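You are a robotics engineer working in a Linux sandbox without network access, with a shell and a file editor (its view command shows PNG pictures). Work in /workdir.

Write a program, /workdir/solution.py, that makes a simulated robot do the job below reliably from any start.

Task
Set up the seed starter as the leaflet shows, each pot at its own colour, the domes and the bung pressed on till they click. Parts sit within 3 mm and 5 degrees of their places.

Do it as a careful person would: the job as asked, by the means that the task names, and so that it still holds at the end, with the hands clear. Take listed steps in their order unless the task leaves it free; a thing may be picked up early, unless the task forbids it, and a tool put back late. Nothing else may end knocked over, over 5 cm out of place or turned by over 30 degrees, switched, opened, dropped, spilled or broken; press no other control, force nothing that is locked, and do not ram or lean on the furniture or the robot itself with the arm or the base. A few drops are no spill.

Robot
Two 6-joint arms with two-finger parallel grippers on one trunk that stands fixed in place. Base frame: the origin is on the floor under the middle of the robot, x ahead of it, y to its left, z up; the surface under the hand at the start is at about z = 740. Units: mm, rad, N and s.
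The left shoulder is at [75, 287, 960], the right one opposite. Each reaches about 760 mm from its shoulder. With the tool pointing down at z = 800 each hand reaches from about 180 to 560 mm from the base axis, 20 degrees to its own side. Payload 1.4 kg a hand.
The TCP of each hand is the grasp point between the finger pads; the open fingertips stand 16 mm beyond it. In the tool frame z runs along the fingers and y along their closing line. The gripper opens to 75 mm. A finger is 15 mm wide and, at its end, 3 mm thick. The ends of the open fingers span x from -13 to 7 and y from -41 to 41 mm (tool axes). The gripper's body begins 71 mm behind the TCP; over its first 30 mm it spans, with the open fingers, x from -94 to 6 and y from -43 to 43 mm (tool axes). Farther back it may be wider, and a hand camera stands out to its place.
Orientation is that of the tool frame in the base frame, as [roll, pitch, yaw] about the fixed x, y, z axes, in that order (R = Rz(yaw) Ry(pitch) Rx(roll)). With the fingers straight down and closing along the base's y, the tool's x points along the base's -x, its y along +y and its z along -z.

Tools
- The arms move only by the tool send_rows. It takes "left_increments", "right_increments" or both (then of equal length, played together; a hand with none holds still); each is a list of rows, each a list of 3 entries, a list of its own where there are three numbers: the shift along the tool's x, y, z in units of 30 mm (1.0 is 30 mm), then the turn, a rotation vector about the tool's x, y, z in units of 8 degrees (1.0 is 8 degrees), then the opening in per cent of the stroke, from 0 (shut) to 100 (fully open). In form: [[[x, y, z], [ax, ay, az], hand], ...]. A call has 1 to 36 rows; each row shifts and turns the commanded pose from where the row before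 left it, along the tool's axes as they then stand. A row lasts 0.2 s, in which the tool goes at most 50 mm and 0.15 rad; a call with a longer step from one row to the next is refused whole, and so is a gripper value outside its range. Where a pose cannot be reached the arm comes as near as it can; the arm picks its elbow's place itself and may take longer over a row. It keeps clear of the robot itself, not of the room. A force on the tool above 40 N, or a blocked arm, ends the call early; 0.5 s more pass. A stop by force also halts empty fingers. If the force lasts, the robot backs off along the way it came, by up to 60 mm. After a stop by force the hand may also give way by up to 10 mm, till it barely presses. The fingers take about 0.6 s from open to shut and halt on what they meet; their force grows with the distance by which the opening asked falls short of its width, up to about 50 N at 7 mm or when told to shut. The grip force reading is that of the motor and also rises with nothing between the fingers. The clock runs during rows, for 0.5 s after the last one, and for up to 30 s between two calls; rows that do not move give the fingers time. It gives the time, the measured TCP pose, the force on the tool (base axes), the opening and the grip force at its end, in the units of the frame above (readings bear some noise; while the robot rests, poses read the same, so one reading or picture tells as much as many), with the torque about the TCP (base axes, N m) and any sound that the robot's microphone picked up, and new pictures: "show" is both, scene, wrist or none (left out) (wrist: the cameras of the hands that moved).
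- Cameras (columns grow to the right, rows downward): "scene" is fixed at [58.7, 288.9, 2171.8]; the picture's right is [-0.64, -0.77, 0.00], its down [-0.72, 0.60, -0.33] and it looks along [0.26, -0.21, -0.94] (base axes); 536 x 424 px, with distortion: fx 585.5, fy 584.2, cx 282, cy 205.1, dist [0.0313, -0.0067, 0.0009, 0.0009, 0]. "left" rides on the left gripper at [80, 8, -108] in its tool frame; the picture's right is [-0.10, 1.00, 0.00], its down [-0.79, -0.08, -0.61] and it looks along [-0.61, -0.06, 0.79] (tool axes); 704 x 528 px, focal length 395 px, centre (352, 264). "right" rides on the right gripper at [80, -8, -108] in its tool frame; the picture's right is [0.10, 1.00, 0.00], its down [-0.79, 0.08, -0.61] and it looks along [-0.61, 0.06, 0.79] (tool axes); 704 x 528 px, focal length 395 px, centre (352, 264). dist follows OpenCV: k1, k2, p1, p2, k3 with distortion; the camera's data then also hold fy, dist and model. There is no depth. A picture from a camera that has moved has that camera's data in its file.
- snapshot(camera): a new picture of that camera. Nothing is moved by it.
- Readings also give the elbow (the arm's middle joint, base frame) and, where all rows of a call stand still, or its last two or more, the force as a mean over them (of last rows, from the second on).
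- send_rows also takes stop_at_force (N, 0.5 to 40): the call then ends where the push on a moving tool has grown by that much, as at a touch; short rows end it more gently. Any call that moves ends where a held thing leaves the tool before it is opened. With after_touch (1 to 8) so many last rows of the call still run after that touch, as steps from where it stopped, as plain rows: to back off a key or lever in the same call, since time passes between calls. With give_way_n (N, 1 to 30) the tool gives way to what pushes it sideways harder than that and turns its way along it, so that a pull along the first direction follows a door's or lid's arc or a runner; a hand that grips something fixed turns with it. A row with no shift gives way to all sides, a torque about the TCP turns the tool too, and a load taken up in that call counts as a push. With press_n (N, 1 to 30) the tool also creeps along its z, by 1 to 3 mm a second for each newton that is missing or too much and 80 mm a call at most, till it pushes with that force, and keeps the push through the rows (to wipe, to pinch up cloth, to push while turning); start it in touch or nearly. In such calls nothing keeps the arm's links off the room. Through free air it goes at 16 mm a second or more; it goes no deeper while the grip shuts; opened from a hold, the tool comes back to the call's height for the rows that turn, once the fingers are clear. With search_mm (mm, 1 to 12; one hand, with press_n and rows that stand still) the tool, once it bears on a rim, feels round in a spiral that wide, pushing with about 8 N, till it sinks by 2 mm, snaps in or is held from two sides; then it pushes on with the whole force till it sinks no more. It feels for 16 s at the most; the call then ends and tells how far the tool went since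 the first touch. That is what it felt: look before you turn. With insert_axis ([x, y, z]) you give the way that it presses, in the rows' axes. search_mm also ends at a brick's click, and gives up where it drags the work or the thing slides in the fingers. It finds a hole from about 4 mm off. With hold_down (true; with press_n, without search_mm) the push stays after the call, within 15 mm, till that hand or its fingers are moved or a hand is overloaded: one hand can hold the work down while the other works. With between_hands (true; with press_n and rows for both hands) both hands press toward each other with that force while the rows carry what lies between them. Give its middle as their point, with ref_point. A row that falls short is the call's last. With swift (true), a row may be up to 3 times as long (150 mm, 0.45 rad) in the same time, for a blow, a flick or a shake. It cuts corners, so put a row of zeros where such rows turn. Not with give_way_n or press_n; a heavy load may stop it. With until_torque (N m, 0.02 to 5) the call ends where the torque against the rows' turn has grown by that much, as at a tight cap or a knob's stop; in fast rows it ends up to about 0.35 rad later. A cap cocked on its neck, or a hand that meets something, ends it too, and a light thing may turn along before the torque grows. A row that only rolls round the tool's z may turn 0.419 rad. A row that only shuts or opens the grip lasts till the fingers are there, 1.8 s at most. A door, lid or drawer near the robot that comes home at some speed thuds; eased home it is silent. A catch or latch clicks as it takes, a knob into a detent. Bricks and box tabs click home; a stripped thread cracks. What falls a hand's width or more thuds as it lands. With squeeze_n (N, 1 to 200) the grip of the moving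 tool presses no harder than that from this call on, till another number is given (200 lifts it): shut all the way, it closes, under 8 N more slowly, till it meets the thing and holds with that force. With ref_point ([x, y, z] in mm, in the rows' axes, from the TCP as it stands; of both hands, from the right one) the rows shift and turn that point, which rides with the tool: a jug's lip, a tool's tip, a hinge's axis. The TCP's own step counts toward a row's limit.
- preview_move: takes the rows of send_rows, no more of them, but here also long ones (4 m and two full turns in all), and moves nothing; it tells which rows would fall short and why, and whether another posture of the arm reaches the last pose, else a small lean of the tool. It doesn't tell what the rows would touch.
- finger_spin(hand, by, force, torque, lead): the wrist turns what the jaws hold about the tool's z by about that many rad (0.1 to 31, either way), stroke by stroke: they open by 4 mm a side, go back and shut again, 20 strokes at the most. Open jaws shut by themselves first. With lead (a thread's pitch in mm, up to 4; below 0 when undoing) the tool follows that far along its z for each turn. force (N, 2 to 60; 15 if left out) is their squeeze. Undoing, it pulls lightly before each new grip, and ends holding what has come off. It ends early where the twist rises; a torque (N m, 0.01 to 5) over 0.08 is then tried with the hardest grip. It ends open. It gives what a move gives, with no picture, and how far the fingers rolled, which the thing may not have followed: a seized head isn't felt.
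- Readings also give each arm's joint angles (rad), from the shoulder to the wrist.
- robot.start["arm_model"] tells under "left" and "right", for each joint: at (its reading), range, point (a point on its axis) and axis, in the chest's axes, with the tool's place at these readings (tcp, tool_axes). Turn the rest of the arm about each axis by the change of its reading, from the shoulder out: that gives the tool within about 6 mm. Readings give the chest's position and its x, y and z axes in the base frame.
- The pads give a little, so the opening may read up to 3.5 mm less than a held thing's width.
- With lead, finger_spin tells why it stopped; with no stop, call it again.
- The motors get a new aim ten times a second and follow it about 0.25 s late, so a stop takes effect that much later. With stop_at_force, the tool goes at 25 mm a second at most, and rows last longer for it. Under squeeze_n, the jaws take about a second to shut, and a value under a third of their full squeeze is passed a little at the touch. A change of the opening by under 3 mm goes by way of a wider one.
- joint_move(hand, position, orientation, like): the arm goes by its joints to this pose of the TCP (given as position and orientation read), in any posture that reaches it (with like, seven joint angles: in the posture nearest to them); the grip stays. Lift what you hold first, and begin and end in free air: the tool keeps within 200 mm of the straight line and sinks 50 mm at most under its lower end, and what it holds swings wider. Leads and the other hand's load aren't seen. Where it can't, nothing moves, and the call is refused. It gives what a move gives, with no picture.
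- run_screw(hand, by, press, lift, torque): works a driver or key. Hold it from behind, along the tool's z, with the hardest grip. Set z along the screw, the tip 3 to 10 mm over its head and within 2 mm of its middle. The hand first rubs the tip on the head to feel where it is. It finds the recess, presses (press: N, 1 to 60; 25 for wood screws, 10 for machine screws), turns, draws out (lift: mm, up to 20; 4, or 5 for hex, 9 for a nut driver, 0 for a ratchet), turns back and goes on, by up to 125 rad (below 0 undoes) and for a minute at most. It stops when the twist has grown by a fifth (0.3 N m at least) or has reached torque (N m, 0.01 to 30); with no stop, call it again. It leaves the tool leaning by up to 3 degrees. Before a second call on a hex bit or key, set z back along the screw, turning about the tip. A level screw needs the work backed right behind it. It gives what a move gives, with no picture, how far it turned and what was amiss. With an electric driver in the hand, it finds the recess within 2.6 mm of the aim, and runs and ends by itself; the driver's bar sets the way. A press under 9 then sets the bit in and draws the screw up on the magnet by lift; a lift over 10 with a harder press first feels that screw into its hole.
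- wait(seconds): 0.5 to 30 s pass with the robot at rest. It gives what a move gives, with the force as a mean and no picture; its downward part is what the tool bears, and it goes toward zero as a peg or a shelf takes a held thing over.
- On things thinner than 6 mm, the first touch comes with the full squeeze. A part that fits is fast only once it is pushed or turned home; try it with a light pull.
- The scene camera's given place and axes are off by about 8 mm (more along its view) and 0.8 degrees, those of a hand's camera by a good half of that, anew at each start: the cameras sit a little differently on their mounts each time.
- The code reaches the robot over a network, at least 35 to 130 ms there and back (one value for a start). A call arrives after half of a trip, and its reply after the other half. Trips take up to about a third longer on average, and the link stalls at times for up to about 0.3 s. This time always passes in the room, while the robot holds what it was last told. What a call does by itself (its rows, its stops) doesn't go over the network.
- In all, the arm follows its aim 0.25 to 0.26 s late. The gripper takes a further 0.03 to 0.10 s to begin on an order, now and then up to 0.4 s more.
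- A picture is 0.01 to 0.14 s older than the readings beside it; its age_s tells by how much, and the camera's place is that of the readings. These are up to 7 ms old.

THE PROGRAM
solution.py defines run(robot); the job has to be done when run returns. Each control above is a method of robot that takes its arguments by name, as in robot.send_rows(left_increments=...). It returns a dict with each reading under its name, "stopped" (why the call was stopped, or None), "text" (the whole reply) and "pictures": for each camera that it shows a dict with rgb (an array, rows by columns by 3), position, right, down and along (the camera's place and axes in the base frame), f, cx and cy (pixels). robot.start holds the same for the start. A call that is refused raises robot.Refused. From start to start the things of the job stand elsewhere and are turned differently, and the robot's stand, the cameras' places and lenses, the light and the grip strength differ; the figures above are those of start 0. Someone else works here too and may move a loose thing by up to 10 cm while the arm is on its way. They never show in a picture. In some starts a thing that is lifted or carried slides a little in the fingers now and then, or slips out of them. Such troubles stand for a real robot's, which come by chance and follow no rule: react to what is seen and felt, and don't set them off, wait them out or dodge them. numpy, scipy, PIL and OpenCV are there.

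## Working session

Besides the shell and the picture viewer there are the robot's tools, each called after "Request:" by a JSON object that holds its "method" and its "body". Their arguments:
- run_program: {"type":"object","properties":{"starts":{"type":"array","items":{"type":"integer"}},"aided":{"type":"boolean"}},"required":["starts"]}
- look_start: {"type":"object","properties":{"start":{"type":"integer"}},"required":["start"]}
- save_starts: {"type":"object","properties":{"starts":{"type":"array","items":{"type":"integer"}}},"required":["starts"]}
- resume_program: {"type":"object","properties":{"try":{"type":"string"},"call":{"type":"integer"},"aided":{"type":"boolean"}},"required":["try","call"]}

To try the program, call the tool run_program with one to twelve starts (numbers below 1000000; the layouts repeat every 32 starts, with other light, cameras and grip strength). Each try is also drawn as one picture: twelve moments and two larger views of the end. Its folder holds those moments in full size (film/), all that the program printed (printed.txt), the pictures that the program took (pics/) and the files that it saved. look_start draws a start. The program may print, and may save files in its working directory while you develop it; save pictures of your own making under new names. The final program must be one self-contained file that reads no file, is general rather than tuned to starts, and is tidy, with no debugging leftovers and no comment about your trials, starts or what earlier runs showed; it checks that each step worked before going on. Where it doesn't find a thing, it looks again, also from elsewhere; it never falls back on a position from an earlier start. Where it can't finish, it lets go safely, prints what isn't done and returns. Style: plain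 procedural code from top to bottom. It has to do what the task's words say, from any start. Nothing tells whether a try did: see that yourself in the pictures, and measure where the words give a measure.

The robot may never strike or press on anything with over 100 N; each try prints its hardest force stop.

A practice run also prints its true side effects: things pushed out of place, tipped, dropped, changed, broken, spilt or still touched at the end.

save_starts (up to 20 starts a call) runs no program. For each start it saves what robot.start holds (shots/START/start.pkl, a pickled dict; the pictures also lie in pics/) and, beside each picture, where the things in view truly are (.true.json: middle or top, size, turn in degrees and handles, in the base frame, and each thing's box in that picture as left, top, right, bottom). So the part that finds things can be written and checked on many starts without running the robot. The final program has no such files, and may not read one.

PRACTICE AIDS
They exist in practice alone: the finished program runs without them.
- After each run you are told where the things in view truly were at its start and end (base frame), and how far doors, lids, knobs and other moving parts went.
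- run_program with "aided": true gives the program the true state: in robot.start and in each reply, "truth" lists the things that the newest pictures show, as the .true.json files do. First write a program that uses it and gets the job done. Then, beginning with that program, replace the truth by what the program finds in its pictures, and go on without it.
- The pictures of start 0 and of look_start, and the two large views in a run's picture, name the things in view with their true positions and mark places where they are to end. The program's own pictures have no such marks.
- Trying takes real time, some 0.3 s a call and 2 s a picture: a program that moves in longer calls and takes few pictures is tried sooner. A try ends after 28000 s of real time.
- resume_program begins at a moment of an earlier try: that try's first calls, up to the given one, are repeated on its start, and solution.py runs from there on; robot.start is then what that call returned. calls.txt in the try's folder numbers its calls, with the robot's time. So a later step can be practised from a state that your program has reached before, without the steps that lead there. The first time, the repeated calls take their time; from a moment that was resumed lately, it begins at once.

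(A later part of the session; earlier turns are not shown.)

```bash
cd /workdir; ls; ls runs | tail -30; wc -l src/*; cat dev/build.sh; cat dev/rep.sh
```

```text
__pycache__
dev
pics
runs
shots
solution.py
src
start0
019_start5
020_start0
020_start1
020_start2
020_start3
021_start3
022_start2
023_start5
024_start5
025_start5
026_start2
027_start5
028_start0
028_start1
029_start4
029_start5
029_start6
029_start7
029_start8
029_start9
030_start10
030_start11
030_start12
030_start13
030_start14
030_start15
030_start16
030_start17
030_start18
030_start19
  182 src/10_geom.py
   56 src/12_parts.py
   33 src/15_grip.py
   93 src/17_arm.py
  141 src/20_vision.py
  305 src/25_world.py
  185 src/30_motion.py
  156 src/35_look.py
  264 src/40_handle.py
   92 src/50_main.py
 1507 total
#!/bin/bash
# build.sh [dev main files...]
cd /workdir
if [ $# -gt 0 ]; then cat src/*.py dev/hooks.py "$@" > solution.py; else cat src/*.py > solution.py; fi
python3 -m py_compile solution.py && wc -l solution.py
#!/bin/bash
# rep.sh run dirs: short report
for d in "$@"; do t=$d/trace.txt; echo "$d: eases $(grep -c ' ease ' $t) resets $(grep -c ' reset ' $t) moves $(grep -c ' move ' $t) fits $(grep -c ' fit v' $t) rough $(grep -c 'sR' $t) lower $(grep -c ' lower ' $t) feel $(grep -c ' feel ' $t) slid $(grep -c SLID $t) found $(grep -c FOUND $t) maxseat $(grep 'seat miss' $t | awk '{print $3}' | sort -n | tail -2 | tr '\n' ' ')"; done
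```

```bash
cd /workdir; cat src/10_geom.py src/12_parts.py src/15_grip.py src/17_arm.py
```

```text
from itertools import product

import cv2
import numpy as np
from scipy.spatial import ConvexHull
from scipy.spatial.transform import Rotation


class Trouble(Exception):
    """A step did not go as it should."""


def check(condition, complaint):
    if not condition:
        raise Trouble(complaint)


# ---------------------------------------------------------------- poses

UP = np.array([0.0, 0.0, 1.0])


def turn(vector):
    return Rotation.from_rotvec(vector).as_matrix()


def turn_of(matrix):
    return Rotation.from_matrix(matrix).as_rotvec()


def pose(position=(0, 0, 0), axes=np.eye(3)):
    result = np.eye(4)
    result[:3, :3], result[:3, 3] = axes, position
    return result


def upright(position, yaw=0.0):
    return pose(position, turn(UP * yaw))


def carry(frame, points):
    return np.asarray(points, float) @ frame[:3, :3].T + frame[:3, 3]


def shifted(frame, shift):
    return pose(frame[:3, 3] + shift, frame[:3, :3])


def twisted(frame, twist, pivot):
    """The frame turned about a pivot by twist[3:] and shifted by twist[:3]."""
    axes = turn(twist[3:])
    return pose(pivot + axes @ (frame[:3, 3] - pivot) + twist[:3], axes @ frame[:3, :3])


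def twist_between(a, b):
    return np.r_[b[:3, 3] - a[:3, 3], turn_of(b[:3, :3] @ a[:3, :3].T)]


def yaw_of(frame):
    return np.arctan2(frame[1, 0] - frame[0, 1], frame[0, 0] + frame[1, 1])


def lean_of(frame):
    return np.degrees(np.arccos(np.clip(frame[2, 2], -1, 1)))


def unit(vectors):
    return vectors / (np.linalg.norm(vectors, axis=-1, keepdims=True) + 1e-12)


def soft_step(x):
    return 0.5 + 0.5 * np.tanh(x)


inv = np.linalg.inv
norm = np.linalg.norm

# ---------------------------------------------------------------- shapes


def rim(radius, z, half, at):
    """Points and outward normals round a circle, or along the sides of a rounded rectangle."""
    if not any(half):
        angle = np.linspace(0, 2 * np.pi, max(24, int(radius * 2.6)), endpoint=False)
        out = np.c_[np.cos(angle), np.sin(angle), 0 * angle]
        return out * radius + [*at, z], out
    points, normals = [], []
    for axis in (0, 1):
        count = max(2, int(half[1 - axis] / 2))
        for side in (-1, 1):
            line = np.zeros((count, 3))
            line[:, axis] = side * (half[axis] + radius)
            line[:, 1 - axis] = half[1 - axis] * (2 * np.arange(count) + 1 - count) / count
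            points.append(line + [*at, z])
            normals.append(np.tile(np.eye(3)[axis] * side, (count, 1)))
    return np.vstack(points), np.vstack(normals)


def hull(points):
    planes = ConvexHull(points).equations
    centre = (points.min(0) + points.max(0)) / 2
    return {"planes": planes[np.unique(planes.round(3), axis=0, return_index=True)[1]],
            "centre": centre, "reach": norm(points - centre, axis=1).max()}


def solid(colour, profile, half=(0, 0), at=(0, 0), clear=False):
    """A convex body: a (radius, z) profile swept round an axis or round a rectangle."""
    profile = np.array(profile, float)
    step = unit(np.diff(profile, axis=0))
    slopes = np.vstack([[0, -1], np.c_[step[:, 1], -step[:, 0]], [0, 1]])
    points, across, below, above = [], [], [], []
    for i, (radius, z) in enumerate(profile):
        ring, out = rim(radius, z, half, at)
        points.append(ring)
        across.append(out)
        below.append(out * slopes[i, 0] + UP * slopes[i, 1])
        above.append(out * slopes[i + 1, 0] + UP * slopes[i + 1, 1])
    angle = (np.arange(16) + 0.5) * np.pi / 8
    out = np.c_[np.cos(angle), np.sin(angle)]
    corners = np.vstack([np.c_[np.sign(out) * half + out * r + at, np.full(16, z)] for r, z in profile])
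    return {"colour": colour, "profile": profile, "slopes": slopes, "half": half, "at": at, "clear": clear,
            "points": np.vstack(points), "along": np.cross(UP, np.vstack(across)),
            "below": np.vstack(below), "above": np.vstack(above), **hull(corners)}


def mark(colour, radius, z, side, half=(0, 0), at=(0, 0), halves=(True, True), sunk=False):
    """An edge within a thing's outline, on its near or far half or both. The colour lies on the
    given side of it: "out" from the axis, "in" towards it, "below" or "above"."""
    points, out = rim(radius, z, half, at)
    away = {"out": -out, "in": out, "below": 0 * out + UP, "above": 0 * out - UP}[side]
    return {"colour": colour, "points": points, "along": np.cross(UP, out), "out": out, "away": away,
            "halves": halves, "sunk": sunk}


def solid_outline(body, eye):
    """Points of a body's outline as seen from the eye, with its direction and outward normal there."""
    to_eye = eye - body["points"]
    edge = (to_eye * body["below"]).sum(1) * (to_eye * body["above"]).sum(1) < 0
    points, along = [body["points"][edge]], [body["along"][edge]]
    away = [unit(body["below"][edge] + body["above"][edge])]
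    signs = [(1, 1), (1, -1), (-1, 1), (-1, -1)] if any(body["half"]) else [(0, 0)]
    for (r0, z0), (r1, z1), (nr, nz) in zip(body["profile"], body["profile"][1:], body["slopes"][1:]):
        count = max(1, int(np.hypot(r1 - r0, z1 - z0) / 2.5))
        part = (np.arange(count) + 0.5)[:, None] / count
        for sign in signs:
            centre = np.multiply(sign, body["half"]) + body["at"]
            offset = eye[:2] - centre
            cosine = (r0 - nz * (eye[2] - z0) / nr) / (norm(offset) + 1e-9)
            for side in (-1, 1) if abs(cosine) < 1 else ():
                angle = np.arctan2(offset[1], offset[0]) + side * np.arccos(cosine)
                out = np.array([np.cos(angle), np.sin(angle), 0])
                if (out[:2] * sign >= 0).all():
                    line = out * (r1 - r0) + UP * (z1 - z0)
                    points.append(np.r_[centre, z0] + out * r0 + part * line)
                    along.append(np.tile(unit(line), (count, 1)))
                    away.append(np.tile(out * nr + UP * nz, (count, 1)))
    return np.vstack(points), np.vstack(along), np.vstack(away)


def mark_outline(edge, eye):
    facing = (unit(eye - edge["points"]) * edge["out"]).sum(1)
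    if all(edge["halves"]):
        keep = np.ones(len(facing), bool)
    else:
        keep = facing > 0.15 if edge["halves"][0] else facing < -0.15
    return edge["points"][keep], edge["along"][keep], edge["away"][keep]


def ray_hits(body, eye, points):
    """Where the rays from the eye enter a body: 0 is the eye, 1 the point, infinity a miss."""
    rays = points - eye
    to_centre = body["centre"] - eye
    near = to_centre @ to_centre - (unit(rays) @ to_centre) ** 2 < body["reach"] ** 2
    result = np.full(len(points), np.inf)
    if near.any():
        slope = rays[near] @ body["planes"][:, :3].T
        cross = -(body["planes"][:, :3] @ eye + body["planes"][:, 3]) / np.where(slope == 0, 1e-9, slope)
        enter = np.where(slope < 0, cross, -np.inf).max(1)
        leave = np.where(slope >= 0, cross, np.inf).min(1)
        result[near] = np.where((enter < leave) & (leave > 0), enter, np.inf)
    return result


# ---------------------------------------------------------------- the kit (mm, each part from its foot)

TABLE, BOARD = 740.0, 748.0
COLOURS = ("purple", "orange", "blue")
POT_HOLES = ((-8, 95), (-8, 29), (-8, -37))
STEM_HOLE, FILLER_HOLE = (20, -105), (-28, -105)
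TROUGH_FLOOR, RING_TOP, DECK_SEAT, TROUGH_RIM, DECK_THICKNESS = 8.0, 20.3, 48.0, 56.0, 5.8
POT_SEAT, POT_FLOOR, POT_RIM, DOME_SEAT, BUNG_SEAT = DECK_THICKNESS - 30, 3.5, 48.0, 34.6, DECK_THICKNESS - 8
NEAR, FAR = (True, False), (False, True)


def pot_shape(colour):
    return [solid(colour, [(20, 0), (21, 1), (23.5, 30)]), solid(colour, [(28.3, 30), (28.3, 34.6)]),
            solid(colour, [(24.7, 34.6), (24.7, 47), (23.7, 48)]), mark("light", 21.6, 48, "out")]


def trough_shape():
    profile = [(0.3, 0), (2.9, 1.1), (4, 3.7), (4, 52.3), (2.9, 54.9), (0.3, 56)]
    walls = [solid(None, [(0.3, 2), (0.3, 55.6)], half, np.multiply(at, side))
             for half, at in (((1.5, 133), (58, 0)), ((58, 1.5), (0, 133))) for side in (-1, 1)]
    return [solid("pale", profile, (59, 134), clear=True), mark("light", 0.3, TROUGH_RIM, "out", (56.6, 131.7), sunk=True),
            mark("light", 13, RING_TOP, "out", at=STEM_HOLE), *walls]


def deck_shape():
    half, top = (55.7, 130.7), DECK_THICKNESS
    shape = [solid(None, [(0.3, 0), (0.3, top)], half), solid("shade", [(0.3, top), (0.3, 28)], (2.8, 96), (48, 29)),
             mark("green", 0.3, top, "in", half, halves=FAR), mark("light", 0.3, top, "in", half, halves=NEAR),
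             mark("shade", 0.3, 0, "above", half, halves=NEAR)]
    for at, radius in [(hole, 24.6) for hole in POT_HOLES] + [(FILLER_HOLE, 10.9), (STEM_HOLE, 5.9)]:
        shape += [mark("green", radius, top, "out", at=at, halves=NEAR),
                  mark("any", radius, top, "out", at=at, halves=FAR)]
        if radius > 8:
            shape.append(mark("any", radius, 0, "above", at=at, halves=FAR, sunk=True))
    return shape


SHAPES = {
    "trough": trough_shape(),
    "deck": deck_shape(),
    "float": [solid("pale", [(12.6, 0), (12.6, 18.1), (11.1, 19.6)]), solid("red", [(3.9, 19.6), (3.9, 75), (1.5, 78)])],
    "block": [solid("brown", [(15.8, 0), (17.3, 1.5), (20.8, 53.3), (18.7, 56.9)])],
    "dome": [solid("teal", [(28, 4), (28, 37.1), (25, 45), (10, 49.9)], clear=True),
             solid("green", [(7.8, 49.9), (7.8, 63), (6.8, 64)]),
             mark("shade", 28.1, 0, "above", halves=NEAR), mark("shade", 27.8, 0, "above", halves=FAR),
             mark("shade", 28.1, 4, "below")],
    "bung": [solid("yellow", [(8.9, 0), (10.1, 1.5), (10.1, 8)]), solid("yellow", [(15.4, 8), (15.4, 10.9)]),
             solid("yellow", [(11.6, 10.9), (11.6, 25), (10.6, 26)])],
    **{colour: pot_shape(colour) for colour in COLOURS}}

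# For each kind: half sizes along x and y, height, and the colour, height and radius of its most telling patch.
SIZES = {"trough": (63, 138, 56), "deck": (56, 131, 28), "float": (13, 13, 78), "block": (21, 21, 68),
         "dome": (28, 28, 64), "bung": (16, 16, 26), **{colour: (29, 29, 48) for colour in COLOURS}}
PATCHES = {"trough": ("pale", 35, 80), "deck": ("green", 5, 80), "float": ("red", 50, 8), "block": ("brown", 35, 20),
           "dome": ("green", 57, 8), "bung": ("yellow", 15, 13), **{colour: (colour, 35, 26) for colour in COLOURS}}

# ---------------------------------------------------------------- the gripper (tool frame)

STROKE = 75.0
# The edge of the finger on the +y side as its camera sees it: down its back, round the tip and up its pad.
FINGER_EDGE = np.array([[6.3, 22.6, -48.1], [5.8, 7.5, -10.8], [5.8, 2.8, 15.6], [5.3, 0.4, 17.8],
                        [-7.5, -0.3, 14.7], [-54.1, 2.3, -38.3]])
FINGER_CORNER = np.array([5.8, 0.0, 16.5])


def finger_shape(side):
    """The edges of a fully open finger."""
    corners = (FINGER_EDGE + [0, STROKE / 2, 0]) * [1, side, 1]
    shape = []
    for i, count, away in ((0, 14, (0, side, 0)), (1, 10, (0, side, 0)), (3, 4, (0, -side, 0)), (4, 16, (0, -side, 0))):
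        line = corners[i + 1] - corners[i]
        shape.append({"colour": "black", "points": corners[i] + np.linspace(0.15, 0.88, count)[:, None] * line,
                      "along": np.tile(unit(line), (count, 1)), "away": np.tile(away, (count, 1)),
                      "out": np.zeros((count, 3)), "halves": (True, True), "sunk": True})
    return shape


def gripper_shape(opening):
    """The fingers and the gripper's body, a little too large, as they hide things from a camera."""
    tip = [[7, -1, 18.5], [7, 3.6, 18.5], [-8.5, -1, 16], [-8.5, 3.6, 16]]
    waist = [[7, -0.5, -10], [7, 8.5, -10], [-32, -0.5, -10], [-32, 8.5, -10]]
    root = [[7, 1, -57], [7, 29, -57], [-74, 1, -57], [-74, 29, -57], [7, 25, -46]]
    width = max(opening / 2 + 30, 50)
    pieces = [np.array([[x, y, z] for x in (-94, 8) for y in (-width, width) for z in (-240, -55)], float)]
    for side in (-1, 1):
        pieces += [(np.array(piece) + [0, opening / 2, 0]) * [1, side, 1] for piece in (tip + waist, waist + root)]
    return [{"colour": None, "clear": False, **hull(piece)} for piece in pieces]


# ---------------------------------------------------------------- the arms

HANDS = ("left", "right")
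JOINTS = [0, 1, 3, 4, 5, 6]
MIDDLE_POSTURE = np.array([0, 0.75, 1.25, 1.1, 1.57, 0])
FRICTION_LAG = np.array([0.0042, 0.0165, 0.0095, 0.009, 0.0095, 0.0075])
JERK = np.array([0.0016, 0.0045, 0.006, 0.004, 0.0028, 0.0026])
STIFFNESS = np.array([80, 80, 80, 10, 10, 10]) * 1000.0
SHOULDER = np.eye(6)[1]
FINGERS_DOWN = np.diag([-1.0, 1.0, -1.0])


def leaning(heading, lean):
    """Tool axes with the fingers closing level and leaning from straight down towards the heading."""
    return turn(UP * heading) @ turn([0, -np.radians(lean), 0]) @ FINGERS_DOWN


def make_arm(start, hand):
    model = start["arm_model"][hand]
    chest = pose(start["chest position"], Rotation.from_matrix(np.transpose(start["chest axes"])).as_matrix())
    limits = np.array(model["range"])[JOINTS]
    tool = pose(model["tcp"], Rotation.from_matrix(np.transpose(model["tool_axes"])).as_matrix())
    arm = {"at": np.array(model["at"])[JOINTS], "points": carry(chest, np.array(model["point"])[JOINTS]),
           "axes": unit(np.array(model["axis"])[JOINTS] @ chest[:3, :3].T), "tool": chest @ tool,
           "low": limits[:, 0] + [0.05, 0.05, 0.48, 0.05, 0.05, 0.05], "high": limits[:, 1] - 0.05,
           "errors": np.r_[np.zeros(9), np.radians([0.8, 0.3, 0.9])]}
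    arm["middle"] = read_tool(arm, MIDDLE_POSTURE)[1][:3]
    return arm


def read_tool(arm, angles):
    """The tool's pose as the motors read it at these angles, and its twist for a turn of each joint."""
    chain, points, axes = np.eye(4), [], []
    for point, axis, step in zip(arm["points"], arm["axes"], turn(arm["axes"] * (angles - arm["at"])[:, None])):
        points.append(carry(chain, point))
        axes.append(chain[:3, :3] @ axis)
        chain = chain @ pose(point - step @ point, step)
    tool = chain @ arm["tool"]
    return tool, np.vstack([np.cross(axes, tool[:3, 3] - points).T, np.transpose(axes)])


def true_tool(arm, angles):
    """The same with the arm's errors (joint zeros, a shift, sag), and the tool's twist for each of those."""
    zeros, shift, sag = arm["errors"][:6], arm["errors"][6:9], arm["errors"][9:]
    levers = -read_tool(arm, angles)[1][2, 1:4] / 500
    tool, slopes = read_tool(arm, angles + zeros + np.r_[0, sag * levers, 0, 0])
    by_error = np.hstack([slopes - np.vstack([arm["middle"], np.zeros((3, 6))]), np.eye(6)[:, :3], slopes[:, 1:4] * levers])
    return shifted(tool, shift - arm["middle"] @ zeros), slopes, by_error


def slopes_at(tool, slopes, point):
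    """The twist of a point that rides on the tool for a turn of each joint."""
    return np.vstack([slopes[:3] + np.cross(slopes[3:].T, point - tool[:3, 3]).T, slopes[3:]])


def reachable(hand, target):
    """Whether the tool can stand at this pose with some bend left in the elbow."""
    angles, miss = solve_angles(hand["arm"], true_tool, target, MIDDLE_POSTURE)
    return miss < 1 and angles[2] > 0.62


def heading_to(hand, point):
    x, y = (point - hand["arm"]["points"][0])[:2]
    return np.arctan2(y, x)


def joint_step(slopes, miss, low, high):
    """The turns of the joints, within bounds, that take away most of a miss."""
    step, free = np.zeros(6), high > low
    while free.any():
        columns = slopes[:, free]
        step[free] = np.linalg.solve(columns.T @ columns + 9 * np.eye(free.sum()), columns.T @ (miss - slopes @ (step * ~free)))
        beyond = np.maximum(low - step, step - high)
        if beyond.max() <= 1e-9:
            break
        free[beyond.argmax()] = False
        step = np.clip(step, low, high)
    return step


def solve_angles(arm, model, target, angles, slack=0.0):
    """Joint angles that bring the tool to the target, and by how many mm they miss it."""
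    scale = np.array([1, 1, 1, 250, 250, 250])
    low, high = np.minimum(arm["low"] - slack, angles), np.maximum(arm["high"] + slack, angles)
    for _ in range(30):
        tool, slopes = model(arm, angles)[:2]
        miss = twist_between(tool, target) * scale
        step = joint_step(slopes * scale[:, None], miss, low - angles, high - angles)
        angles = angles + step * 0.3 / max(0.3, abs(step).max())
        if abs(step).max() < 1e-4:
            break
    return angles, norm(miss)
```

```bash
cd /workdir; cat src/20_vision.py src/25_world.py
```

```text
# ---------------------------------------------------------------- pictures

WOOD_TINT = np.array([0.19, -0.38])
COLOURLESS = ("light", "shade", "any")


def tint(rgb):
    """Red and blue against green, and brightness, all as logarithms."""
    logs = np.log(np.maximum(rgb, 0) + 8)
    return logs[..., 0] - logs[..., 1], logs[..., 2] - logs[..., 1], logs[..., 1]


def make_view(picture):
    """A picture made ready for measuring, with the camera's pose as the robot reads it."""
    rgb = np.asarray(picture["rgb"]).astype(np.float32)
    focal = np.array([picture["f"], picture.get("fy", picture["f"])])
    centre = np.array([picture["cx"], picture["cy"]]) - 0.5
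    if picture.get("dist") is not None:
        lens = np.array([[focal[0], 0, centre[0]], [0, focal[1], centre[1]], [0, 0, 1]])
        rgb = cv2.undistort(rgb, lens, np.asarray(picture["dist"], float))
    rgb = cv2.GaussianBlur(rgb, (0, 0), 0.6)
    red, blue, light = tint(rgb[::4, ::4])
    wood = (red > 0.06) & (red < 0.4) & (blue < -0.22) & (blue > -0.65)
    cast = np.zeros(2)
    if wood.mean() > 0.1:
        cast = np.clip([np.median(red[wood]), np.median(blue[wood])] - WOOD_TINT, -0.06, 0.06)
    axes = Rotation.from_matrix(np.column_stack([picture["right"], picture["down"], picture["along"]]))
    return {"rgb": rgb, "focal": focal, "centre": centre, "cast": cast, "maps": {},
            "light": np.percentile(light, 75), "camera": pose(picture["position"], axes.as_matrix())}


def likeness(colour, rgb, view):
    """How much these pixels look like a colour, from 0 to 1."""
    red, blue, light = tint(rgb)
    red, blue, light = red - view["cast"][0], blue - view["cast"][1], light - view["light"]
    tests = {"green": (-0.15 - red, 0.12 - blue, blue + 0.65),
             "blue": (-0.08 - red, blue - 0.1),
             "purple": (red - 0.06, blue - 0.08),
             "orange": (red - 0.37, -0.55 - blue),
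             "red": (red - 0.42, blue + 0.55, 0.12 - blue),
             "yellow": (0.27 - red, red + 0.15, -0.62 - blue),
             "brown": ((-0.42 - light) / 3, red + 0.06, 0.36 - red, blue + 0.4, 0.12 - blue),
             "pale": (blue - red + 0.36, red + 0.2, 0.2 - blue, (light + 1) / 3),
             "teal": (-0.01 - red, red + 0.25, 0.1 - blue),
             "black": ((-0.3 - light) / 3, 0.2 - red)}[colour]
    return np.prod([soft_step(test / 0.07) for test in tests], axis=0)


def contrast(colour, inner, outer, view):
    """How much two rows of pixels look like the inside and the outside of an edge of that colour."""
    if colour in COLOURLESS:
        step = tint(inner)[2] - tint(outer)[2]
        return np.clip({"light": step, "shade": -step, "any": abs(step)}[colour] / 0.2, 0, 1)
    inside, outside = likeness(colour, inner, view), likeness(colour, outer, view)
    faint = 0.3 * np.clip(np.log((inside + 1e-4) / (outside + 1e-4)), 0, 1)
    if colour == "pale":
        faint = np.maximum(faint, 0.3 * inside)
    return np.clip(1.5 * (inside - outside), faint, 1)


def project(view, points):
    local = carry(inv(view["camera"]), points)
    depth = np.maximum(local[..., 2], 1.0)
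    return local[..., :2] / depth[..., None] * view["focal"] + view["centre"], depth


def sample(image, pixels):
    pixels = np.asarray(pixels, np.float32)
    return cv2.remap(image, pixels[..., 0], pixels[..., 1], cv2.INTER_LINEAR, borderMode=cv2.BORDER_REPLICATE)


def in_picture(view, pixels, margin=4):
    return ((pixels > margin) & (pixels < np.array(view["rgb"].shape[1::-1]) - 1 - margin)).all(-1)


def outline(view, thing, others):
    """The visible edges of a thing: points, their colours and their outward normals in the picture."""
    eye = carry(inv(thing["pose"]), view["camera"][:3, 3])
    opaque = [body for body in thing["shape"] if "planes" in body and not body["clear"]]
    pieces = []
    for part in thing["shape"]:
        if part["colour"] is None:
            continue
        if "planes" in part:
            points, along, away = solid_outline(part, eye)
            probe, limit = points + 0.8 * away, np.inf
        else:
            points, along, away = mark_outline(part, eye)
            probe, limit = points + unit(eye - points), -np.inf if part["sunk"] else 1
        keep = np.ones(len(points), bool)
        for body in opaque:
            if body is not part:
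                keep &= ray_hits(body, eye, probe) >= limit
        pieces.append((points[keep], along[keep], away[keep], np.full(keep.sum(), part["colour"], "U6")))
    points, along, away, colours = (np.concatenate(column) for column in zip(*pieces))
    points, axes = carry(thing["pose"], points), thing["pose"][:3, :3]
    pixels, depth = project(view, points)
    tangent = project(view, points + along @ axes.T)[0] - pixels
    normals = unit(tangent[:, ::-1] * [1, -1])
    outward = ((project(view, points + away @ axes.T)[0] - pixels) * normals).sum(1)
    keep = in_picture(view, pixels) & (depth > 25) & (abs(outward) * depth > 0.12 * view["focal"][0])
    for other in others:
        if other is not thing and keep.any():
            back = inv(other["pose"])
            eye, local = carry(back, view["camera"][:3, 3]), carry(back, points)
            for body in other["shape"]:
                if "planes" in body and not body["clear"]:
                    keep &= ray_hits(body, eye, local) > 1 - 2.0 / depth
    return {"points": points[keep], "colours": colours[keep], "pixels": pixels[keep],
            "normals": (normals * np.sign(outward)[:, None])[keep],
            "weight": np.minimum(norm(tangent, axis=1)[keep] * 2.5 / 4, 1)}


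def find_edges(view, edges, reach):
    """For each outline point the offset in pixels to the best edge of its colour, and that edge's strength."""
    if not len(edges["points"]):
        return np.zeros(0), np.zeros(0)
    steps = np.arange(-reach - 2.5, reach + 2.6, 0.5)
    rgb = sample(view["rgb"], edges["pixels"][:, None] + steps[:, None] * edges["normals"][:, None])
    slope = norm(rgb[:, 2:] - rgb[:, :-2], axis=2)[:, 3:-3]
    before, middle, after = slope[:, :-2], slope[:, 1:-1], slope[:, 2:]
    score = np.zeros(middle.shape)
    for colour in set(edges["colours"]):
        rows = edges["colours"] == colour
        score[rows] = contrast(colour, rgb[rows, 1:-9], rgb[rows, 9:-1], view)
    score *= (middle >= before) & (middle > after)
    score *= middle / (middle + 8)
    steps = steps[5:-5]
    best = np.arange(len(score)), (score * (1 - 0.5 * (steps / reach) ** 2)).argmax(1)
    fine = (after[best] - before[best]) / (2 * (2 * middle[best] - before[best] - after[best]) + 1e-6)
    return steps[best[1]] + 0.5 * np.clip(fine, -0.5, 0.5), score[best]


def edge_slopes(view, edges, pivot):
    """Pixels that each edge point moves along its normal for a twist of the thing about the pivot."""
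    local = carry(inv(view["camera"]), edges["points"])
    scaled = edges["normals"] * view["focal"] / local[:, 2:]
    push = np.c_[scaled, -(scaled * local[:, :2]).sum(1) / local[:, 2]] @ view["camera"][:3, :3].T
    return np.c_[push, np.cross(edges["points"] - pivot, push)]


# ---------------------------------------------------------------- what is known of the room
# Hands, cameras and parts are nodes of a tree. Each has a pose on its parent, and one Kalman filter holds
# the uncertainty of all these poses and of the arms' errors. Every picture refines them together.

PLAY = (1.2, 1.2, 1.2, 0.3, 0.3, 0.3)
ARM_SPREAD = np.r_[np.radians([1, 1.5, 1.5, 3, 3, 4]), 6, 6, 6, np.radians([0.5, 0.5, 0.5])]


def spread_of(spread):
    """A covariance from three spreads in mm and three in degrees."""
    return np.diag(np.r_[spread[:3], np.radians(spread[3:])] ** 2)


def new_states(world, covariance):
    first = len(world["cov"])
    world["cov"] = np.pad(world["cov"], (0, len(covariance)))
    world["cov"][first:, first:] = covariance
    return slice(first, len(world["cov"]))


def add_node(world, name, parent, local, spread, shape=(), kind=None):
    node = {"name": name, "parent": parent, "local": local, "shape": shape, "kind": kind, "support": 0.0,
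            "seen": 0.0, "lost": False, "states": new_states(world, spread_of(spread))}
    world["nodes"][name] = node
    refresh(world)
    return node


def refresh(world):
    """Work out every node's pose in the base frame."""
    def place(node):
        if "arm" in node:
            return node["model"][0] @ node["local"]
        return node["local"] if node["parent"] is None else place(node["parent"]) @ node["local"]

    for node in world["nodes"].values():
        if "arm" in node:
            node["model"] = true_tool(node["arm"], node["angles"])
    for node in world["nodes"].values():
        node["pose"] = place(node)


def twists(world, node):
    """The node's twist about the base's origin for a change of each state."""
    result = np.zeros((6, len(world["cov"])))
    while node is not None:
        about = np.eye(6)
        about[:3, 3:] = np.cross(np.eye(3), node["pose"][:3, 3])
        result[:, node["states"]] = about @ np.kron(np.eye(2), node["pose"][:3, :3])
        if "arm" in node:
            result[:, node["arm"]["states"]] = about @ node["model"][2]
        node = node["parent"]
    return result


def nudge(world, change):
    for node in world["nodes"].values():
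        step = change[node["states"]]
        node["local"] = node["local"] @ pose(step[:3], turn(step[3:]))
        if "arm" in node:
            node["arm"]["errors"] = node["arm"]["errors"] + change[node["arm"]["states"]]
    refresh(world)


def loosen(world, node, spread, pivot=(0, 0, 0)):
    """Allow that a node has shifted, and turned about a pivot, by so many mm and degrees along its own axes."""
    about = np.eye(6)
    about[:3, 3:] = np.cross(np.eye(3), pivot)
    world["cov"][node["states"], node["states"]] += about @ spread_of(spread) @ about.T


def remember(world):
    return world["cov"].copy(), [(entry, dict(entry)) for node in world["nodes"].values()
                                 for entry in (node, node.get("arm", node))]


def restore(world, memory):
    world["cov"] = memory[0].copy()
    for entry, values in memory[1]:
        entry.update(values)


def set_node(world, node, parent, place, spread):
    """Put a node on a parent at a pose in the base frame, and forget what was known of it."""
    node.update(parent=parent, local=place if parent is None else inv(parent["pose"]) @ place, lost=False)
    world["cov"][node["states"]] = world["cov"][:, node["states"]] = 0
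    loosen(world, node, spread)
    refresh(world)


def parts_of(world):
    """The parts whose places are known."""
    return [node for node in world["nodes"].values() if node["kind"] and not root_of(node)["lost"]]


def standing(world):
    return [part for part in parts_of(world) if "arm" not in root_of(part)]


def loose(world):
    """The parts that are neither held nor fitted."""
    return [node for node in world["nodes"].values() if node["kind"] and node["parent"] is None]


def held_by(world, hand):
    return next((part for part in parts_of(world) if part["parent"] is hand), None)


def root_of(node):
    return node if node["parent"] is None else root_of(node["parent"])


def take_reply(world, reply):
    """Bring the hands up to date with a reply's readings."""
    world["reply"] = reply
    world["clicks"] += any(word in str(reply.get("heard")) for word in ("snap", "click"))
    for name in HANDS:
        hand = world["nodes"][name]
        reading = pose(reply[name + "_position"], Rotation.from_euler("xyz", reply[name + "_orientation"]).as_matrix())
        angles = np.array(reply[name + "_joint angles"])[JOINTS]
        tool, slopes = read_tool(hand["arm"], angles)
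        trust = slopes.T * np.repeat([1 / 0.2, 1 / 0.001], 3) ** 2
        angles += np.linalg.solve(trust @ slopes + np.eye(6) / 0.0006 ** 2, trust @ twist_between(tool, reading))
        kept = np.exp(-np.sqrt(norm(angles - hand["angles"])))
        hand["local"] = pose(hand["local"][:3, 3] * kept, turn(turn_of(hand["local"][:3, :3]) * kept))
        world["cov"][hand["states"]] *= kept
        world["cov"][:, hand["states"]] *= kept
        loosen(world, hand, np.multiply(PLAY, np.sqrt(1 - kept ** 2)))
        if abs(reply[name + "_opening"] - hand["opening"]) > 0.4:
            hand["opening"] = reply[name + "_opening"]
            hand["shape"] = gripper_shape(hand["opening"])
        hand["angles"], hand["reading"] = angles, reading
    refresh(world)


def make_world(robot):
    start = robot.start
    world = {"robot": robot, "nodes": {}, "cov": np.zeros((0, 0)), "clicks": 0}
    add_node(world, "scene camera", None, make_view(start["pictures"]["scene"])["camera"], (5, 5, 12, 0.6, 0.6, 0.6))
    for name, side in zip(HANDS, (1, -1)):
        hand = add_node(world, name, None, np.eye(4), PLAY)
        arm = make_arm(start, name)
        arm["states"] = new_states(world, np.diag(ARM_SPREAD ** 2))
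        hand.update(arm=arm, angles=arm["at"], opening=-1.0, grip=100.0, side=side)
        axes = [[-0.0975 * side, -0.7869, -0.6093], [0.9952, -0.077 * side, -0.0598 * side], [0, -0.6122, 0.7907]]
        mount = pose((80, 8 * side, -108), Rotation.from_matrix(axes).as_matrix())
        hand["camera"] = add_node(world, name + " camera", hand, mount, (2.6, 2.6, 6.5, 0.3, 0.3, 0.3))
        hand["fingers"] = [add_node(world, f"{name} finger {way}", hand, np.eye(4), (0.1, 0.1, 0.1, 0, 0, 0),
                                    finger_shape(way)) for way in (1, -1)]
    take_reply(world, start)
    return world


# ---------------------------------------------------------------- measuring in pictures


def edges_of(world, view, node):
    view["camera"] = view["node"]["pose"]
    hiding = [world["nodes"][name] for name in HANDS] + parts_of(world) if node["kind"] else []
    return outline(view, node, hiding)


def state_slopes(world, view, node, edges):
    return edge_slopes(view, edges, np.zeros(3)) @ (twists(world, node) - twists(world, view["node"]))


def colour_map(view, colour):
    if colour not in view["maps"]:
        view["maps"][colour] = cv2.GaussianBlur(likeness(colour, view["rgb"], view).astype(np.float32), (0, 0), 1.2)
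    return view["maps"][colour]


def region_score(view, edges, pixels, gap):
    """For each placing of an outline (rows of pixels), how well it has its colours inside and not outside."""
    total = np.zeros(len(pixels))
    for colour in set(edges["colours"]) - set(COLOURLESS):
        rows = edges["colours"] == colour
        image, step = colour_map(view, colour), gap * edges["normals"][rows]
        drop = sample(image, pixels[:, rows] - step) - sample(image, pixels[:, rows] + step)
        total += np.maximum(drop, 0) @ edges["weight"][rows]
    return total


def grid(span, step):
    line = np.arange(-int(span / step), int(span / step) + 1) * step
    return np.stack(np.meshgrid(line, line), -1).reshape(-1, 2)


def rough_offsets(world, view, nodes):
    """Slide and roll the outlines of these nodes together, as far as they may be off, to where they fit best."""
    outlines = [edges_of(world, view, node) for node in nodes]
    slopes = np.vstack([state_slopes(world, view, node, edges) for node, edges in zip(nodes, outlines)])
    if len(slopes) < 10:
        return {}
    span = np.clip(3.5 * np.percentile(np.sqrt(((slopes @ world["cov"]) * slopes).sum(1)), 80), 8, 90)
    few = {key: np.concatenate([edges[key] for edges in outlines])[::len(slopes) // 400 + 1] for key in outlines[0]}
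    centre = few["pixels"].mean(0)
    size = np.sqrt(((few["pixels"] - centre) ** 2).sum(1).mean())
    step = max(2, span / 22)
    shifts, best = grid(span, step), (0, np.eye(2), np.zeros(2))
    most = min(0.5 * span / size, 0.2)
    for roll in np.linspace(-most, most, 2 * min(int(most * size / step), 5) + 3):
        rolled = turn(UP * roll)[:2, :2]
        scores = region_score(view, few, (few["pixels"] - centre) @ rolled.T + centre + shifts[:, None], step + 0.5)
        scores *= 1 - 0.15 * (shifts ** 2).sum(1) / span ** 2 - 0.05 * (roll / most) ** 2
        if scores.max() > best[0]:
            best = scores.max(), rolled, shifts[scores.argmax()]
    moves = [(edges["pixels"] - centre) @ (best[1] - np.eye(2)).T + best[2] for edges in outlines]
    return {node["name"]: (edges, (move * edges["normals"]).sum(1), edges["weight"] / 8)
            for node, edges, move in zip(nodes, outlines, moves)}


def fine_offsets(world, view, nodes, reach):
    """The offsets of these nodes' outlines to the nearest edges. Notes how much of each has an edge on it."""
    found = {}
    for node in nodes:
        edges = edges_of(world, view, node)
        offsets, strength = find_edges(view, edges, reach)
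        node["seen"] = edges["weight"].sum()
        node["support"] = edges["weight"] @ ((strength > 0.12) & (abs(offsets) < 1.3)) / (node["seen"] + 1e-6)
        found[node["name"]] = edges, offsets, strength * edges["weight"] / (1 + (2.5 * offsets / reach) ** 2) / 1.5
    return found


def filter_step(world, view, found, moved):
    """One Gauss-Newton step of the filter's update. Gives the whole change so far and the new covariance."""
    size = len(moved)
    information, pull = np.zeros((size, size)), np.zeros(size)
    for name, (edges, offsets, weight) in found.items():
        slopes = state_slopes(world, view, world["nodes"][name], edges)
        information += slopes.T @ (slopes * weight[:, None])
        pull += slopes.T @ (weight * offsets)
    covariance = np.linalg.solve(np.eye(size) + world["cov"] @ information, world["cov"])
    total = covariance @ (pull + information @ moved)
    nudge(world, total - moved)
    return total, (covariance + covariance.T) / 2


def refine(world, view, nodes, first=(), reaches=(7, 5, 4, 3, 2.5, 2, 2)):
    """Draw the nodes' outlines onto a picture's edges, leaving out nodes that find too few.
    Gives how much outline ends on an edge."""
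    moved, covariance = filter_step(world, view, dict(first), np.zeros(len(world["cov"])))
    used = nodes
    for i, reach in enumerate(reaches):
        found = fine_offsets(world, view, used, reach)
        used = [node for node in used if node["seen"] > 2 and (i < 3 or node["support"] > 0.3)]
        moved, covariance = filter_step(world, view, {node["name"]: found[node["name"]] for node in used}, moved)
    world["cov"] = covariance
    fine_offsets(world, view, nodes, 2)
    return sum(node["seen"] * node["support"] for node in nodes)


def fit(world, view, groups):
    """Fit groups of nodes to a picture: from where they are taken to be, or else from a rough search."""
    nodes = [node for group in groups for node in group]
    before = remember(world)
    score = refine(world, view, nodes)
    if any(sum(node["seen"] * (node["support"] - 0.75) for node in group) < 0 for group in groups):
        plain = remember(world)
        restore(world, before)
        rough = [entry for group in groups if group for entry in rough_offsets(world, view, group).items()]
        if refine(world, view, nodes, rough) < 1.04 * score:
            restore(world, plain)


def view_from(world, camera, picture):
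    return {**make_view(picture), "node": camera, "camera": camera["pose"]}


def candidates(view, kind, area, count):
    """Places in an area (x0, x1, y0, y1) where a view from above shows a patch like that of this kind."""
    colour, height, radius = PATCHES[kind]
    x, y = np.meshgrid(np.arange(area[0], area[1], 2.0), np.arange(area[2], area[3], 2.0))
    pixels = project(view, np.dstack([x, y, 0 * x + BOARD + height]))[0]
    plan = sample(colour_map(view, colour), pixels) * in_picture(view, pixels)
    blob = cv2.GaussianBlur(plan, (0, 0), radius / 3) - 0.8 * cv2.GaussianBlur(plan, (0, 0), radius / 1.5)
    peaks = np.argwhere((blob >= cv2.dilate(blob, np.ones((11, 11)))) & (blob > 0.01))
    peaks = sorted(map(tuple, peaks), key=lambda peak: -blob[peak])[:count]
    return [np.array([x[peak], y[peak]]) for peak in peaks]


def search(world, view, kind, area):
    """Poses at which a part of this kind seems to stand in the area, each with a score, the best first."""
    view["camera"] = view["node"]["pose"]
    large = kind in ("trough", "deck")
    hands = [world["nodes"][name] for name in HANDS]
    results = []
    for spot in candidates(view, kind, area, 4 if large else 10):
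        place, yaw = np.r_[spot, TABLE if kind == "trough" else BOARD], 0.0
        stages = ((60, 5, 0.5, 13), (8, 1.5, 0.06, 9)) if large else ((30, 3, 0, 1), (5, 1, 0, 1))
        for span, step, swing, count in stages:
            shifts, options = np.pad(grid(span, step), ((0, 0), (0, 1))), []
            for angle in yaw + np.linspace(-swing, swing, count):
                edges = outline(view, {"shape": SHAPES[kind], "pose": upright(place, angle)}, hands)
                edges = {key: value[::len(value) // 150 + 1] for key, value in edges.items()}
                coloured = ~np.isin(edges["colours"], COLOURLESS)
                pixels, depth = project(view, edges["points"] + shifts[:, None])
                gap = max(1.5, 0.8 * step * view["focal"][0] / depth.mean()) if coloured.any() else 0
                scores = region_score(view, edges, pixels, gap) / (edges["weight"] @ coloured + 3)
                options.append((scores.max(), angle, place + shifts[scores.argmax()]))
            score, yaw, place = max(options, key=lambda option: option[0])
        results.append((score, upright(place, yaw)))
    return sorted(results, key=lambda result: -result[0])
```

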